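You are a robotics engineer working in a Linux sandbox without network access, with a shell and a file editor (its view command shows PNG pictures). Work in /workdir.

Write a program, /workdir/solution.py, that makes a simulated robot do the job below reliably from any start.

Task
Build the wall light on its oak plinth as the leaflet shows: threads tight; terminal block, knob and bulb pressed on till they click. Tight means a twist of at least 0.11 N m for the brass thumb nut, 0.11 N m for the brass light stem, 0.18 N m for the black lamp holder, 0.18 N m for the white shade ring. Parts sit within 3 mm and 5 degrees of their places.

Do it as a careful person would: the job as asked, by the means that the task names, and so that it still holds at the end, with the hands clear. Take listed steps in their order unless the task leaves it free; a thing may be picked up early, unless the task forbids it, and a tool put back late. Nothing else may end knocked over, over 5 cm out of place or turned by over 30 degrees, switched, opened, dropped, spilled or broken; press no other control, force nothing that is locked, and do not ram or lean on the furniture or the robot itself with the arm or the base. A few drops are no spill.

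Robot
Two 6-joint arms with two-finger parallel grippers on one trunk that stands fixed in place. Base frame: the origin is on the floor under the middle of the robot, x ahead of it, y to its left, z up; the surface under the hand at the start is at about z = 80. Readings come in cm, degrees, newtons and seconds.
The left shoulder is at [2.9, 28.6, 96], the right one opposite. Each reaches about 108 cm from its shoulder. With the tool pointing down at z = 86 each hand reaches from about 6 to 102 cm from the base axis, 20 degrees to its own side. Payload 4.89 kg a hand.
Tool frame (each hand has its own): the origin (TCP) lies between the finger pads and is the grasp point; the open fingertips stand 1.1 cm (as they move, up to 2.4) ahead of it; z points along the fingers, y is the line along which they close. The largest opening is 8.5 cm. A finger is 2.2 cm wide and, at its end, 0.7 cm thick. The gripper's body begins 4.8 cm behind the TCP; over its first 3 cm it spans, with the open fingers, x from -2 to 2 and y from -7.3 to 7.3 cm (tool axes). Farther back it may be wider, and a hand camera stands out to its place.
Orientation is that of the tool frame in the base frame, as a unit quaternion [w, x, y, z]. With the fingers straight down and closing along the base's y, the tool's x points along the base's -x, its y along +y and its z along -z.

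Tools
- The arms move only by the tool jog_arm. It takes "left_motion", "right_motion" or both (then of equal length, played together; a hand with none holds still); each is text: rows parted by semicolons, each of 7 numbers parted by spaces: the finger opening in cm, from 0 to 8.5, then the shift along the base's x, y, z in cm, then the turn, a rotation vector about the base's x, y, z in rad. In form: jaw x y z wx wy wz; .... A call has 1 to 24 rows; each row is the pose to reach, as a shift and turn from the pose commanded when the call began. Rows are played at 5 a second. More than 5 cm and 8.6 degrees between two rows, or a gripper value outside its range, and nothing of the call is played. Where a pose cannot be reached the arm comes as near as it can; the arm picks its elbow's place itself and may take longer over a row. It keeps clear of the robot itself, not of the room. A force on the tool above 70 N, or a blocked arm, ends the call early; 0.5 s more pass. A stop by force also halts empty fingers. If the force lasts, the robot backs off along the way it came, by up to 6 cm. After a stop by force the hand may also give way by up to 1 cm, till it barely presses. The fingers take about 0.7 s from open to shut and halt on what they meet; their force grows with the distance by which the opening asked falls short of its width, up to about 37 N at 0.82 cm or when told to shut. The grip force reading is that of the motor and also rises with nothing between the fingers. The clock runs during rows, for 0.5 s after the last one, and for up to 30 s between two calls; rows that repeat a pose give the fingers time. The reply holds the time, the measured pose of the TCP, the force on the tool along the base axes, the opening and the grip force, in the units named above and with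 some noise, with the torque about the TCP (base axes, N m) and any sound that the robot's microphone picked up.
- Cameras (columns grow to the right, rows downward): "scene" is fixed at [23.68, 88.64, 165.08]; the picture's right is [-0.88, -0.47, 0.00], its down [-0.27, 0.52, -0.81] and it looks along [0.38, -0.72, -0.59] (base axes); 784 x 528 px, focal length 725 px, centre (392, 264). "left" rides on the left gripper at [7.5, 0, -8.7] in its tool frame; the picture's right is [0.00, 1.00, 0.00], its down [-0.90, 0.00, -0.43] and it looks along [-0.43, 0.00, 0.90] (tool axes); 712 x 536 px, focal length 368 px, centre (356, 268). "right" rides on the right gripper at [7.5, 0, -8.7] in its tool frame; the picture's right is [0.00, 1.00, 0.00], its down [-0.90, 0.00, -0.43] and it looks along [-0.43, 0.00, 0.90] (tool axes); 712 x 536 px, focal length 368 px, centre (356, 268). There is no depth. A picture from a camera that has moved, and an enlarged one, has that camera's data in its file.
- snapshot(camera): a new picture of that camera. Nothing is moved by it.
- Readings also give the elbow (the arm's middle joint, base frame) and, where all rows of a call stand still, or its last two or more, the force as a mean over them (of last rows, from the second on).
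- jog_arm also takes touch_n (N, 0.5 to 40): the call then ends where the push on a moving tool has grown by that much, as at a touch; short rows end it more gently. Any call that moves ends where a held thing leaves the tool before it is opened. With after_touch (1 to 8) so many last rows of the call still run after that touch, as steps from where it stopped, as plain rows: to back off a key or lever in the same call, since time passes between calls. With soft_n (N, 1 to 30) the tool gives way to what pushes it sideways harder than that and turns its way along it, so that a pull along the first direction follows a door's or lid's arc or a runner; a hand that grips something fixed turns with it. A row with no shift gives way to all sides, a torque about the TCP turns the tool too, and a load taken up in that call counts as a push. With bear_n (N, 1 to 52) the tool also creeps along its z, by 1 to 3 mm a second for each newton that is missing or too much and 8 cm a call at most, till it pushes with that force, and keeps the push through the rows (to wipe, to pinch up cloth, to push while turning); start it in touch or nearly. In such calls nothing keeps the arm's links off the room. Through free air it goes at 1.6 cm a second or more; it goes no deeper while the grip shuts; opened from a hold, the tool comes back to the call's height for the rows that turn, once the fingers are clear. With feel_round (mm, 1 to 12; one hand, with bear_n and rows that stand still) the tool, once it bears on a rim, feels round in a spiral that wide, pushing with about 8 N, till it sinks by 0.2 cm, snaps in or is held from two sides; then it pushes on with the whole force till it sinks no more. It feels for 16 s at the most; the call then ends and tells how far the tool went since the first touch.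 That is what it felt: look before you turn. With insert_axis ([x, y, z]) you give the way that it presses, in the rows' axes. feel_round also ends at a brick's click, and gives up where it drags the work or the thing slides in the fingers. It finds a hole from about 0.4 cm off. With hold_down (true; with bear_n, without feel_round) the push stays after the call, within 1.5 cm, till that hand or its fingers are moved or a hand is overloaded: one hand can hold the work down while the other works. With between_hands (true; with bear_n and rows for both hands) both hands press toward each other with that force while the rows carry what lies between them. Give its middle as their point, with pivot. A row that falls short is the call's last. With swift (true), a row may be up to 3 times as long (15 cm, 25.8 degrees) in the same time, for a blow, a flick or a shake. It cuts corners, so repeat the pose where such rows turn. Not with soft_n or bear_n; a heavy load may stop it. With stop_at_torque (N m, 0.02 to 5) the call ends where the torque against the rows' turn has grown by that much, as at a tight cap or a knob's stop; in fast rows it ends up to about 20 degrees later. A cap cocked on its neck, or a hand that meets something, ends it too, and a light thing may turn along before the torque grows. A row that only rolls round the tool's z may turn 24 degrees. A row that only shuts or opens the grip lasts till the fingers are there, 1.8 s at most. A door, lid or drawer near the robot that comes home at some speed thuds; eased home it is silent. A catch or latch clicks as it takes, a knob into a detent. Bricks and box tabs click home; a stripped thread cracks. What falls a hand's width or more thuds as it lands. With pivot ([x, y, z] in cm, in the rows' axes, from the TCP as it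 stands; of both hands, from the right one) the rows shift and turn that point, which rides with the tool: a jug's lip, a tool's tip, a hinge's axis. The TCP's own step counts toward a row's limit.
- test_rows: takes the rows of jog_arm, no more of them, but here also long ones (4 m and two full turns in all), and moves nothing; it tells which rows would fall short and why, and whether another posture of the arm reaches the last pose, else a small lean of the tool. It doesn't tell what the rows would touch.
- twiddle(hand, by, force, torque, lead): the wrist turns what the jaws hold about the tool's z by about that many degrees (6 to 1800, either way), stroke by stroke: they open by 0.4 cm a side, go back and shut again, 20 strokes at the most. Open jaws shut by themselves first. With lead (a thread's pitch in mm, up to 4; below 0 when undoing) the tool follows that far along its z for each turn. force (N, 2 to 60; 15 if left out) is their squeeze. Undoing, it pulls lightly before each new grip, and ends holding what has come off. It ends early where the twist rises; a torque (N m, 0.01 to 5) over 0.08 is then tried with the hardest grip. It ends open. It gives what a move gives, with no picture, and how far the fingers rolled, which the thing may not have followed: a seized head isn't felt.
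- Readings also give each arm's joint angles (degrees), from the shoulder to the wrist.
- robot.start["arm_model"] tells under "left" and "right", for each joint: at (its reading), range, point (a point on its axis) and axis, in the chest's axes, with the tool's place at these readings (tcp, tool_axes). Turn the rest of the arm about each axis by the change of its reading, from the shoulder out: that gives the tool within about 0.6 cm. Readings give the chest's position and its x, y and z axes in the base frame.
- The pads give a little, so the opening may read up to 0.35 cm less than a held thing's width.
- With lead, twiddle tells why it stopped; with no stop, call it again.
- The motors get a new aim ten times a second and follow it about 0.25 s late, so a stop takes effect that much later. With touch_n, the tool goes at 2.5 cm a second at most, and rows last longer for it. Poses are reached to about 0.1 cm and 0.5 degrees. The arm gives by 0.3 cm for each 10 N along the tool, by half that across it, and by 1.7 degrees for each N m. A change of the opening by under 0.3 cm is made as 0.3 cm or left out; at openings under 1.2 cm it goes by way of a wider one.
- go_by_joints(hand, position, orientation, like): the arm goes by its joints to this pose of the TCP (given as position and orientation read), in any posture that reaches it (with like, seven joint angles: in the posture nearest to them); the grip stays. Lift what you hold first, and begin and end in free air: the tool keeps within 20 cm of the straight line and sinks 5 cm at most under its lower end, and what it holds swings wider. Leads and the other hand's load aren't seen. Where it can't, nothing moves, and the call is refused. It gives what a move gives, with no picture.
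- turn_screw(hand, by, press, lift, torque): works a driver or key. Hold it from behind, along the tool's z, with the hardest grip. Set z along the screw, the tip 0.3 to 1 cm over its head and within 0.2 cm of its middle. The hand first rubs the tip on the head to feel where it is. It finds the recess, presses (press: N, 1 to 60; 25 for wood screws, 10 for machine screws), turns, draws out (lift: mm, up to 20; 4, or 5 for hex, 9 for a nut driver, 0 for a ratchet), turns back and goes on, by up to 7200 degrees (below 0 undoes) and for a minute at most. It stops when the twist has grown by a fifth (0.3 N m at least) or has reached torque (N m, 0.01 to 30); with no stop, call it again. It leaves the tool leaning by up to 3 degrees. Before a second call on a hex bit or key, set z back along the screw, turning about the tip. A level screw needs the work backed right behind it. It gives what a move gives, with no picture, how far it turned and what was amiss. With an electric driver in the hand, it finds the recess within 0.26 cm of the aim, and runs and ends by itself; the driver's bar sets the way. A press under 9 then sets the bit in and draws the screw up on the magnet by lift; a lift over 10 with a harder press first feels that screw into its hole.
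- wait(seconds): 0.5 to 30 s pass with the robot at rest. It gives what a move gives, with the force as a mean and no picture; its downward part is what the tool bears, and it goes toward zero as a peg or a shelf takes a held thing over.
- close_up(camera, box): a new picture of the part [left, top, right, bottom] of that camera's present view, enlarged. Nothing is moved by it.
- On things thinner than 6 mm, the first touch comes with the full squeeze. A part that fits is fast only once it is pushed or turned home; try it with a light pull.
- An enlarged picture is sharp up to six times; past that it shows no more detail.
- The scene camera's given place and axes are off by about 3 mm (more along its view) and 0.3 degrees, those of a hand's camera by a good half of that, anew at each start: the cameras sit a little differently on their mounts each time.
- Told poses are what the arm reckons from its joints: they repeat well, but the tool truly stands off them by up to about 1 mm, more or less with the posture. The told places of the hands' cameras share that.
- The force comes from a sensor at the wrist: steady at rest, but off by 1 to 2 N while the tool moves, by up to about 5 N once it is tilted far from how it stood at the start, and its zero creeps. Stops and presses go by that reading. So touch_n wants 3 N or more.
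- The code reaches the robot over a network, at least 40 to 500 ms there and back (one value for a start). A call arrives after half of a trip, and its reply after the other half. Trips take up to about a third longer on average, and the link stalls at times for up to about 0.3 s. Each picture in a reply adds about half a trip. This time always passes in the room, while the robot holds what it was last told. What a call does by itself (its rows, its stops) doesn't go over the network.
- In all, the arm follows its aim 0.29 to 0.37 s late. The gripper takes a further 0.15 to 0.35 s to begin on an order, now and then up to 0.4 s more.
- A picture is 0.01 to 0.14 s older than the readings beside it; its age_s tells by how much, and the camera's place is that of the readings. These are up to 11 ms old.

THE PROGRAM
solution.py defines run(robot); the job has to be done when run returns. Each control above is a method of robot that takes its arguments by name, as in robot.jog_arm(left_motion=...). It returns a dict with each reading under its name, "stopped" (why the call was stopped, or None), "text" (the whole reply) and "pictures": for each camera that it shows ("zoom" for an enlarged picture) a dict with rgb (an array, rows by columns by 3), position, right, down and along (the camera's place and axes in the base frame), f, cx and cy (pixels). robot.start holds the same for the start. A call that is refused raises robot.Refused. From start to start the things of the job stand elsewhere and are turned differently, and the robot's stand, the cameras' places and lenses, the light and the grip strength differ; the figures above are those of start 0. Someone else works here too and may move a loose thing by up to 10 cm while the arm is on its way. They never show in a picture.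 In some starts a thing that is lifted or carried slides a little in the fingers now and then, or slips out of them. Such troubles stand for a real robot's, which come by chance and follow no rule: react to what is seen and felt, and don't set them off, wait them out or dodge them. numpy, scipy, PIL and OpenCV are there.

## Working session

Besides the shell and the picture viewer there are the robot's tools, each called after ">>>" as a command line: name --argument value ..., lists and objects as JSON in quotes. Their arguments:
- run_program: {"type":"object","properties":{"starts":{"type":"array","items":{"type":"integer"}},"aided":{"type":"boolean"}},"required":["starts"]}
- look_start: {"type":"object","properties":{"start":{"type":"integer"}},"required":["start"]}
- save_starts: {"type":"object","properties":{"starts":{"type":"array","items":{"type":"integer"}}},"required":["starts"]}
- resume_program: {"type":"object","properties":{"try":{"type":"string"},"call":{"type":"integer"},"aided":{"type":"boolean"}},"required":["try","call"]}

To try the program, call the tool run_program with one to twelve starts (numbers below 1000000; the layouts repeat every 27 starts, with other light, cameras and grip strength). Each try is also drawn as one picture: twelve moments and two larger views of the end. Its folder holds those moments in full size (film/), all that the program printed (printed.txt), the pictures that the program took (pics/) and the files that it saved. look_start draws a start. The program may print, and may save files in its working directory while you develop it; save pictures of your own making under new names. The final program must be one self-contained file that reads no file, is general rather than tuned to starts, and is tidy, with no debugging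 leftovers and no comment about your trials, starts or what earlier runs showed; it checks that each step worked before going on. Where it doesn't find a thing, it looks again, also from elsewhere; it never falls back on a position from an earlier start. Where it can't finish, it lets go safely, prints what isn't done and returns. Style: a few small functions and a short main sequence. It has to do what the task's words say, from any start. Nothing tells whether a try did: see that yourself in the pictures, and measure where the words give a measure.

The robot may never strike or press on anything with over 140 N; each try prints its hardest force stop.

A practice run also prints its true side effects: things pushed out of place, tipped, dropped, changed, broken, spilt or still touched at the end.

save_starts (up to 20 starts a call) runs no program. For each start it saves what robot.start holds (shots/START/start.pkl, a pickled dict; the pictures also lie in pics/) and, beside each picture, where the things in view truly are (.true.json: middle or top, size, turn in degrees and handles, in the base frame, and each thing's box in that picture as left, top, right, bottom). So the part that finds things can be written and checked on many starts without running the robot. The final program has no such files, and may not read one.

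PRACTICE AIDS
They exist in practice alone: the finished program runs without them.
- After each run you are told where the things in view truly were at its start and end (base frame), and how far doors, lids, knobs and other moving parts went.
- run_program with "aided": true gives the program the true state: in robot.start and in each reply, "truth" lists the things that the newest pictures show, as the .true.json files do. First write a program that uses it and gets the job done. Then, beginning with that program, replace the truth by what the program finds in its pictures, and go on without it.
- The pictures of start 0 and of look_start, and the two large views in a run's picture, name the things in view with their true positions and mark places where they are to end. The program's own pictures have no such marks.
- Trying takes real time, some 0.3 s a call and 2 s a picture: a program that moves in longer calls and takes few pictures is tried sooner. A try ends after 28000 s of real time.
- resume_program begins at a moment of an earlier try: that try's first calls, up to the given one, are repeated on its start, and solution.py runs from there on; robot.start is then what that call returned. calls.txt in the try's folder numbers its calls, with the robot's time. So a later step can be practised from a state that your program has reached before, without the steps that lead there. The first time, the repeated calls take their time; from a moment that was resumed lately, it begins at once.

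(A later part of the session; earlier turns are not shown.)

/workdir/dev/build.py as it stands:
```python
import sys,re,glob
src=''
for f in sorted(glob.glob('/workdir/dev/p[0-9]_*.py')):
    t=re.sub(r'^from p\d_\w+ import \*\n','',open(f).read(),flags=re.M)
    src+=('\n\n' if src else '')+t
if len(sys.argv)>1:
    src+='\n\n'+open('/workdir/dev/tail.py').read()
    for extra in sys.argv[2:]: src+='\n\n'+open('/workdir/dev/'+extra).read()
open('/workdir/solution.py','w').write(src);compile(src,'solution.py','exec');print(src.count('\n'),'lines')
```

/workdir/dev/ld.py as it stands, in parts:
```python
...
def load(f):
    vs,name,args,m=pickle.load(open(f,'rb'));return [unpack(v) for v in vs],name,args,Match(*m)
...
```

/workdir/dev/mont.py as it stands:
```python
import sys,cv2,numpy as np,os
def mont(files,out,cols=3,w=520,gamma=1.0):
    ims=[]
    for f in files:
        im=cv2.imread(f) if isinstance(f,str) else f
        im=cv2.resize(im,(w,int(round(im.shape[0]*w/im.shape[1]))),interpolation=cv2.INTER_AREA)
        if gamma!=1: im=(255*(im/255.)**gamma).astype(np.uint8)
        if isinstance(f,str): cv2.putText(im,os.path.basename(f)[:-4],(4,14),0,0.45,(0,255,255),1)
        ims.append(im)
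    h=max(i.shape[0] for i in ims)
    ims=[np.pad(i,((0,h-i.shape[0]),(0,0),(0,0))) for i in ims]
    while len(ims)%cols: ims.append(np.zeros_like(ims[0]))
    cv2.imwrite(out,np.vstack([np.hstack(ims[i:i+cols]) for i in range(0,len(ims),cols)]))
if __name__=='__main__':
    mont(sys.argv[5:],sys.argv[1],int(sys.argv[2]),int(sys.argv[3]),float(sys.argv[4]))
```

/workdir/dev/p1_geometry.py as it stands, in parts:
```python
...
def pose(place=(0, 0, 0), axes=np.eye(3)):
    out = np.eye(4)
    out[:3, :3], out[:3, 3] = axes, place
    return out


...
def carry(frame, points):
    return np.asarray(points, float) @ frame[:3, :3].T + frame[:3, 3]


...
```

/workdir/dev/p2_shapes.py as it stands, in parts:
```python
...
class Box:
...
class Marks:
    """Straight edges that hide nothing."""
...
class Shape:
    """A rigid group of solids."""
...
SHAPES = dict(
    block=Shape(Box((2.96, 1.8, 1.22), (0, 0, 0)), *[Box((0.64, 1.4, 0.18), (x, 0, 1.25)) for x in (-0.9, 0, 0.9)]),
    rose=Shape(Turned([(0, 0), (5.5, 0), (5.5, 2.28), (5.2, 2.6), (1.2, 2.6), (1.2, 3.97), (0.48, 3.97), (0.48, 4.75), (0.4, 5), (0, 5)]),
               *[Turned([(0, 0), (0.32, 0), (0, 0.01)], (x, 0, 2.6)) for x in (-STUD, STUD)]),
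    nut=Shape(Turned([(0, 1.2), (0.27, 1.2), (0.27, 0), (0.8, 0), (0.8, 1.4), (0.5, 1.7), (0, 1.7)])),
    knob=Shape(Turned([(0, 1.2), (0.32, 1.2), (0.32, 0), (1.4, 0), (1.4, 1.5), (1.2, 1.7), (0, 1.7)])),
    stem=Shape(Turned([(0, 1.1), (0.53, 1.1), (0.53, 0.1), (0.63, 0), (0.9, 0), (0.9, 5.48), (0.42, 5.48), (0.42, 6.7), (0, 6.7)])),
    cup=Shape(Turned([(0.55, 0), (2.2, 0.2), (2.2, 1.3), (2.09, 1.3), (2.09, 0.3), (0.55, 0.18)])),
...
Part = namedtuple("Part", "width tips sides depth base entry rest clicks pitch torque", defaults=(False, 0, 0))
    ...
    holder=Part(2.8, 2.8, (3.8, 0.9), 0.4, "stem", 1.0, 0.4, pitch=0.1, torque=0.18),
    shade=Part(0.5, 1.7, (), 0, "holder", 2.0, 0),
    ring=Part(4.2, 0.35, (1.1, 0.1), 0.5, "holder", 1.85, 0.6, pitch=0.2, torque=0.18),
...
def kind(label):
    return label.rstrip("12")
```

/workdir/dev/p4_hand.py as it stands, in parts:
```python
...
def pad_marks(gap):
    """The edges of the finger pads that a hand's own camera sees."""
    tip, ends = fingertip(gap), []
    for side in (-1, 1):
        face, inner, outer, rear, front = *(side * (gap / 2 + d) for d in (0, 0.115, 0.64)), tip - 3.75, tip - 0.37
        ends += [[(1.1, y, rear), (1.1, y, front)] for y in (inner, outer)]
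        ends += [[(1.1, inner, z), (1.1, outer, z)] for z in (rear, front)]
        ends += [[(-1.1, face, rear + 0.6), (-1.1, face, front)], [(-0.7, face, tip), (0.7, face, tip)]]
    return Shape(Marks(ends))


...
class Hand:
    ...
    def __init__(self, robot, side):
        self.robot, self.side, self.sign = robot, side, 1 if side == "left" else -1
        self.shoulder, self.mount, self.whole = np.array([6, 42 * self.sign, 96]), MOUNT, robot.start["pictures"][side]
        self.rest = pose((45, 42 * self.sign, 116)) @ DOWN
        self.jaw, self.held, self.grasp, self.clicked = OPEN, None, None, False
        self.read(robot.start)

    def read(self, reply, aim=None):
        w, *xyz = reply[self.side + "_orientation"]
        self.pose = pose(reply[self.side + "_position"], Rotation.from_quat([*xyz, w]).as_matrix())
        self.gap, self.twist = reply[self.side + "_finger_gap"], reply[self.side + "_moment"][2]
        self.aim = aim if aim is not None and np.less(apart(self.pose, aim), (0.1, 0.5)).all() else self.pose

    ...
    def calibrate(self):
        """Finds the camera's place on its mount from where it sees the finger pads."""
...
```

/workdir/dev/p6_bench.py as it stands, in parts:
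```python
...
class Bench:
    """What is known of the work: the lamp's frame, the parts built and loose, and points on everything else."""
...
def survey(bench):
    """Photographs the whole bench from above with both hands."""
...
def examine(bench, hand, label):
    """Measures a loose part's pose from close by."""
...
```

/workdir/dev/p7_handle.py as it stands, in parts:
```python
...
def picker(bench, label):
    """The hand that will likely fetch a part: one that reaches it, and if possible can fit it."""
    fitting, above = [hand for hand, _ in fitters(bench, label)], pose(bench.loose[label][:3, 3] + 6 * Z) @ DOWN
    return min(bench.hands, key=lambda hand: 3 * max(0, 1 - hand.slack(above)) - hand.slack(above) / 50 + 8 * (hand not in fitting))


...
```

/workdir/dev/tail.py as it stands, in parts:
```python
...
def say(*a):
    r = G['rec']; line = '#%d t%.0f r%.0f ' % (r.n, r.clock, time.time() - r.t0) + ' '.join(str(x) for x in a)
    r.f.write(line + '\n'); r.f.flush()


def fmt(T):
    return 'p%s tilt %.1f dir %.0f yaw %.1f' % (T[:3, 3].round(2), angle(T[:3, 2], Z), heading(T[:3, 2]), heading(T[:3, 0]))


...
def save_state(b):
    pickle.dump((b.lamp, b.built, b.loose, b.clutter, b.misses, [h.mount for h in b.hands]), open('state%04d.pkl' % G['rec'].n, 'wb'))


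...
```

View /workdir/start0/pics/000_scene.png

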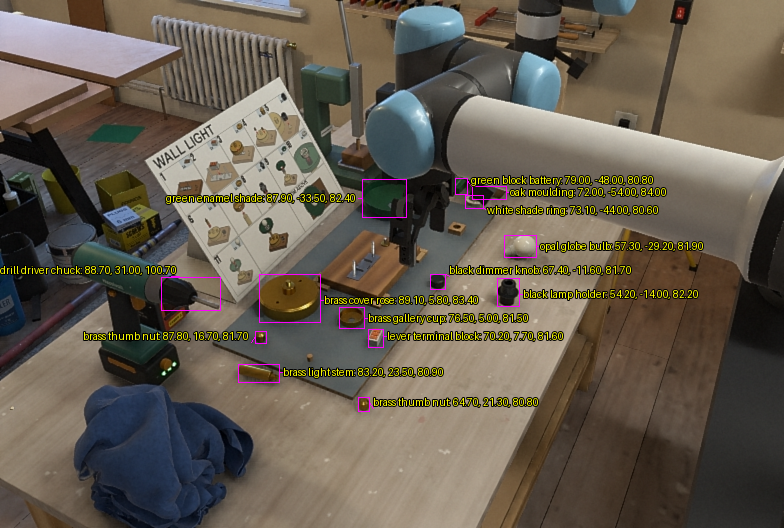

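```bash
cd /workdir; ls runs/014*/ov/*bulb*.jpg | head -60; python3 - <<'E'
import json,glob
for n in range(27):
    fs=glob.glob('/workdir/shots/%d/pics/*.true.json'%n)
    seen={}
    for f in fs:
        for t in json.load(open(f)) if isinstance(json.load(open(f)),list) else json.load(open(f)).get('things',[]):
            seen[t['name']]=t
    b=[v for k,v in seen.items() if 'bulb' in k]
    print(n,b)
E
```

```text
runs/014_start1/ov/074_0480_identify_bulb.jpg
runs/014_start1/ov/075_0488_check_hold_bulb.jpg
runs/014_start1/ov/076_0488_check_hold_bulb.jpg
runs/014_start1/ov/078_0500_check_hold_bulb.jpg
runs/014_start1/ov/079_0500_check_hold_bulb.jpg
runs/014_start1/ov/081_0511_check_hold_bulb.jpg
runs/014_start1/ov/082_0511_check_hold_bulb.jpg
runs/014_start16/ov/066_0420_identify_bulb.jpg
runs/014_start16/ov/067_0428_check_hold_bulb.jpg
runs/014_start16/ov/068_0428_check_hold_bulb.jpg
runs/014_start16/ov/070_0439_check_hold_bulb.jpg
runs/014_start16/ov/071_0439_check_hold_bulb.jpg
runs/014_start16/ov/073_0450_check_hold_bulb.jpg
runs/014_start16/ov/074_0450_check_hold_bulb.jpg
runs/014_start4/ov/084_0581_identify_bulb.jpg
runs/014_start4/ov/085_0589_check_hold_bulb.jpg
runs/014_start4/ov/086_0589_check_hold_bulb.jpg
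runs/014_start4/ov/088_0600_check_hold_bulb.jpg
runs/014_start4/ov/089_0600_check_hold_bulb.jpg
runs/014_start4/ov/091_0611_check_hold_bulb.jpg
runs/014_start4/ov/092_0611_check_hold_bulb.jpg
0 [{'name': 'opal globe bulb', 'centre': [57.3, -29.2, 81.9], 'size': [4.5, 4.5, 6.4], 'yaw': 32.0, 'tilt': 67, 'foot_top_z': [78.6, 85.2]}]
1 [{'name': 'opal globe bulb', 'centre': [71.5, -25.2, 84.1], 'size': [4.5, 4.5, 6.4], 'yaw': -90.0, 'tilt': 0, 'foot_top_z': [80.9, 87.2], 'box': [0, 310, 35, 350]}]
2 [{'name': 'opal globe bulb', 'centre': [60.4, -21.2, 81.9], 'size': [4.5, 4.5, 6.4], 'yaw': -127.0, 'tilt': 67, 'foot_top_z': [77.7, 86.0], 'box': [0, 225, 23, 266]}]
3 [{'name': 'opal globe bulb', 'centre': [76.5, -15.2, 84.1], 'size': [4.5, 4.5, 6.4], 'yaw': -90.0, 'tilt': 0, 'foot_top_z': [80.9, 87.2], 'box': [24, 320, 74, 359]}]
4 [{'name': 'opal globe bulb', 'centre': [71.5, -30.2, 84.1], 'size': [4.5, 4.5, 6.4], 'yaw': -90.0, 'tilt': 0, 'foot_top_z': [80.9, 87.2], 'box': [0, 321, 22, 364]}]
5 [{'name': 'opal globe bulb', 'centre': [58.3, -17.7, 81.9], 'size': [4.5, 4.5, 6.4], 'yaw': -179.0, 'tilt': 67, 'foot_top_z': [78.6, 85.2]}]
6 [{'name': 'opal globe bulb', 'centre': [65.5, -11.3, 81.9], 'size': [4.5, 4.5, 6.4], 'yaw': 107.0, 'tilt': 67, 'foot_top_z': [78.6, 85.2], 'box': [1, 223, 78, 267]}]
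7 [{'name': 'opal globe bulb', 'centre': [66.5, -30.2, 84.1], 'size': [4.5, 4.5, 6.4], 'yaw': -90.0, 'tilt': 0, 'foot_top_z': [80.9, 87.2]}]
8 [{'name': 'opal globe bulb', 'centre': [69.5, -32.1, 82.1], 'size': [4.5, 4.5, 6.4], 'yaw': 26.0, 'tilt': 81, 'foot_top_z': [79.4, 84.8]}]
9 [{'name': 'opal globe bulb', 'centre': [65.4, -13.6, 81.9], 'size': [4.5, 4.5, 6.4], 'yaw': 93.0, 'tilt': 67, 'foot_top_z': [78.6, 85.2]}]
10 [{'name': 'opal globe bulb', 'centre': [63.8, -21.0, 81.9], 'size': [4.5, 4.5, 6.4], 'yaw': -17.0, 'tilt': 67, 'foot_top_z': [78.6, 85.2]}]
11 [{'name': 'opal globe bulb', 'centre': [61.6, -11.3, 81.9], 'size': [4.5, 4.5, 6.4], 'yaw': -135.0, 'tilt': 67, 'foot_top_z': [78.6, 85.2], 'box': [51, 230, 100, 277]}]
12 [{'name': 'opal globe bulb', 'centre': [61.1, -33.8, 81.9], 'size': [4.5, 4.5, 6.4], 'yaw': 126.0, 'tilt': 67, 'foot_top_z': [78.6, 85.2]}]
13 [{'name': 'opal globe bulb', 'centre': [71.5, -15.2, 84.1], 'size': [4.5, 4.5, 6.4], 'yaw': -90.0, 'tilt': 0, 'foot_top_z': [80.9, 87.2], 'box': [0, 337, 45, 377]}]
14 [{'name': 'opal globe bulb', 'centre': [76.5, -25.2, 84.1], 'size': [4.5, 4.5, 6.4], 'yaw': -90.0, 'tilt': 0, 'foot_top_z': [80.9, 87.2], 'box': [5, 338, 56, 377]}]
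15 [{'name': 'opal globe bulb', 'centre': [57.5, -11.4, 81.9], 'size': [4.5, 4.5, 6.4], 'yaw': -135.0, 'tilt': 67, 'foot_top_z': [78.6, 85.2]}]
16 [{'name': 'opal globe bulb', 'centre': [66.5, -20.2, 84.1], 'size': [4.5, 4.5, 6.4], 'yaw': -90.0, 'tilt': 0, 'foot_top_z': [80.9, 87.2]}]
17 [{'name': 'opal globe bulb', 'centre': [67.9, -13.8, 81.9], 'size': [4.5, 4.5, 6.4], 'yaw': -139.0, 'tilt': 67, 'foot_top_z': [78.6, 85.2]}]
18 [{'name': 'opal globe bulb', 'centre': [62.4, -20.7, 81.9], 'size': [4.5, 4.5, 6.4], 'yaw': -73.0, 'tilt': 67, 'foot_top_z': [78.6, 85.2], 'box': [0, 256, 9, 283]}]
19 [{'name': 'opal globe bulb', 'centre': [68.7, -22.5, 81.9], 'size': [4.5, 4.5, 6.4], 'yaw': 77.0, 'tilt': 67, 'foot_top_z': [78.6, 85.2], 'box': [0, 301, 47, 342]}]
20 [{'name': 'opal globe bulb', 'centre': [71.5, -25.2, 84.1], 'size': [4.5, 4.5, 6.4], 'yaw': -90.0, 'tilt': 0, 'foot_top_z': [80.9, 87.2], 'box': [0, 326, 6, 350]}]
21 [{'name': 'opal globe bulb', 'centre': [56.6, -13.9, 81.9], 'size': [4.5, 4.5, 6.4], 'yaw': 17.0, 'tilt': 67, 'foot_top_z': [78.6, 85.2]}]
22 [{'name': 'opal globe bulb', 'centre': [76.5, -15.2, 84.1], 'size': [4.5, 4.5, 6.4], 'yaw': -90.0, 'tilt': 0, 'foot_top_z': [80.9, 87.2], 'box': [0, 319, 4, 331]}]
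23 [{'name': 'opal globe bulb', 'centre': [58.6, -19.0, 81.9], 'size': [4.5, 4.5, 6.4], 'yaw': 120.0, 'tilt': 67, 'foot_top_z': [78.6, 85.2], 'box': [0, 210, 40, 261]}]
24 [{'name': 'opal globe bulb', 'centre': [62.4, -19.9, 81.9], 'size': [4.5, 4.5, 6.4], 'yaw': 119.0, 'tilt': 67, 'foot_top_z': [78.6, 85.2]}]
25 [{'name': 'opal globe bulb', 'centre': [76.5, -15.2, 84.1], 'size': [4.5, 4.5, 6.4], 'yaw': -90.0, 'tilt': 0, 'foot_top_z': [80.9, 87.2], 'box': [36, 355, 83, 395]}]
26 [{'name': 'opal globe bulb', 'centre': [71.5, -20.2, 84.1], 'size': [4.5, 4.5, 6.4], 'yaw': -90.0, 'tilt': 0, 'foot_top_z': [80.9, 87.2]}]
```

```bash
cd /workdir; mkdir -p /tmp/v; python3 dev/mont.py /tmp/v/b.jpg 2 760 1 runs/014*/ov/*identify_bulb.jpg runs/014_start1/ov/075_0488_check_hold_bulb.jpg; ls runs/013_start108 runs/013_start108/pics | head -40; cat dev/sv.py
```

```text
runs/013_start108:
calls.txt
film
film.png
log.pkl
mount1.pkl
pics
printed.txt
solution.py
survey.pkl

runs/013_start108/pics:
000_left.json
000_left.png
000_right.json
000_right.png
000_scene.json
000_scene.png
001_zoom.json
001_zoom.png
002_zoom.json
002_zoom.png
007_left.json
007_left.png
009_left.json
009_left.png
012_left.json
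012_left.png
014_left.json
014_left.png
017_left.json
017_left.png
019_left.json
019_left.png
023_right.json
023_right.png
026_right.json
026_right.png
028_right.json
028_right.png
from p8_fit import *
from dbg import draw,fmt
import pickle,json,glob,time,sys
STARTS=[108,109,110,111,113,114,116,117,120,122,123,130]
PL=json.load(open('/workdir/dev/plinths.json'));PL['19']=[86,-5]
def old_survey(s):
    return [View(rgb,cam,f,c-.5,[(finger_screen(round(gap,1)),tool)]) for rgb,cam,f,c,tool,gap in pickle.load(open('/workdir/runs/013_start%d/survey.pkl'%s,'rb'))]
NAMES={'brass cover rose':'rose','brass gallery cup':'cup','green enamel shade':'shade','lever terminal block':'block','brass thumb nut':'nut','black dimmer knob':'knob','brass light stem':'stem','black lamp holder':'holder','white shade ring':'ring','opal globe bulb':'bulb'}
def parts(s):
    out=[]
    for f in sorted(glob.glob('/workdir/shots/%d/pics/*.true.json'%(s%27))):
        for t in json.load(open(f))['things']:
            if t['name'] in NAMES and not any(np.allclose(t['centre'],o[1],atol=.3) for o in out): out.append((NAMES[t['name']],np.array(t['centre']),t['yaw'],t['tilt']))
    return out
class Dummy:
    def __init__(s,n=0): s.start=pickle.load(open('/workdir/shots/%d/start.pkl'%n,'rb'))
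def hmap(P,res=.2):
    H=np.full((int(80/res),int(150/res)),np.nan)
    i=((112-P[:,0])/res).astype(int);j=((75-P[:,1])/res).astype(int);k=(i>=0)&(i<H.shape[0])&(j>=0)&(j<H.shape[1])
    o=np.argsort(P[k,2]);H[i[k][o],j[k][o]]=P[k,2][o]
    H=cv2.dilate(np.nan_to_num(H).astype(np.float32),np.ones((2,2)))
    im=cv2.applyColorMap(np.clip(np.sqrt(np.clip(H-79.7,0,30)/30)*255,0,255).astype(np.uint8),cv2.COLORMAP_TURBO);im[H==0]=0
    return im
```

View /tmp/v/b.jpg

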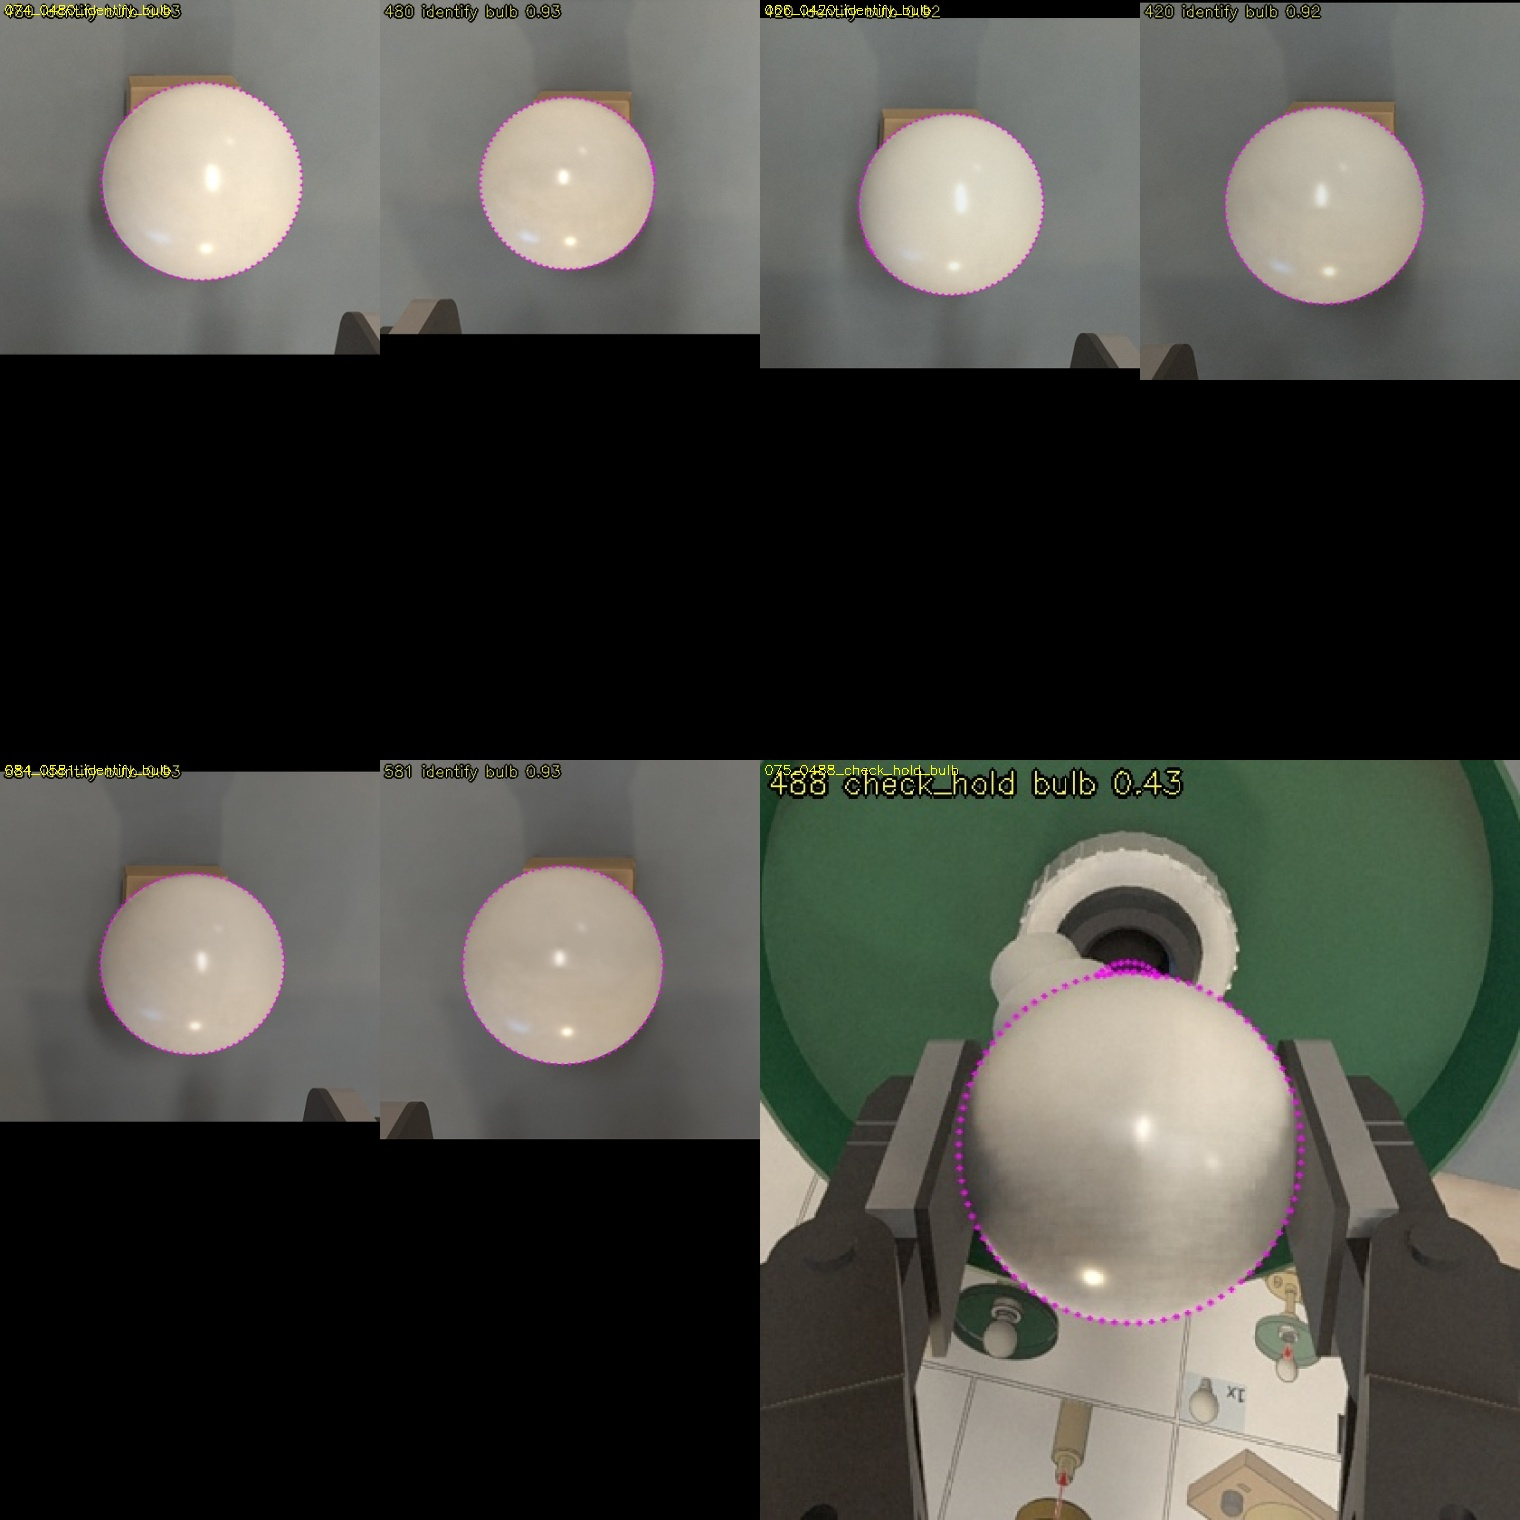

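```bash
cd /workdir; grep -h "left the tool" runs/*/log.txt runs/*/calls.txt runs/*/printed.txt 2>/dev/null | cut -c1-260 | head; 
python3 - <<'E'
import re
def sub(f,a,b,n=1):
    s=open('/workdir/dev/'+f).read(); assert s.count(a)>=1,(f,a); open('/workdir/dev/'+f,'w').write(s.replace(a,b) if n==0 else s.replace(a,b,n))
sub('p2_shapes.py',"block=Shape(Box((2.96, 1.8, 1.22), (0, 0, 0)), *[Box((0.64, 1.4, 0.18), (x, 0, 1.25))","block=Shape(Box((2.94, 1.8, 1.18), (0, 0, 0)), *[Box((0.66, 1.4, 0.18), (x, 0, 1.33))")
sub('p2_shapes.py',"(0.63, 0), (0.9, 0), (0.9, 5.48), (0.42, 5.48), (0.42, 6.7), (0, 6.7)])),","(0.63, 0), (0.89, 0), (0.89, 5.43), (0.8, 5.51), (0.43, 5.51),\n                       (0.43, 6.67), (0, 6.67)])),")
sub('p2_shapes.py',"shade=Part(0.5,","shade=Part(0.45,")
sub('p4_hand.py',"""        ends += [[(-1.1, face, rear + 0.6), (-1.1, face, front)], [(-0.7, face, tip), (0.7, face, tip)]]
    return Shape(Marks(ends))""","""        ends += [[(-1.1, face, rear + 0.6), (-1.1, face, front)], [(-0.7, face, tip), (0.7, face, tip)]]
    return Shape(Marks(np.add(ends, (0.095, 0, -0.04))))""")
sub('p4_hand.py',"pose((45, 42 * self.sign, 116))","pose((40, 40 * self.sign, 114))")
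E
cat > dev/x_look.py <<'E'
def _run(robot):
    bench = Bench(robot)
    for hand in bench.hands:
        hand.calibrate()
    survey(bench)
    save_state(bench)
    for label in sorted(bench.loose, key=lambda l: (picker(bench, l).side, bench.loose[l][1, 3])):
        try:
            examine(bench, picker(bench, label), label)
            say('EX', label, fmt(bench.loose[label]), 'mid', carry(bench.loose[label], SHAPES[kind(label)].middle).round(2))
        except Mishap as m:
            say('FAIL', label, m)
    save_state(bench)
E
python3 dev/build.py dev x_look.py
```

```text
lift       t=18.3 p [86.56 13.43 91.08] gap 0.00 gf 26 F [-0.6  0.5 -0.3] M [-0.07, -0.08, -0.02] | stopped in row 4 (left hand): the held thing left the tool; the commanded pose is now the measured one
1346 lines
```

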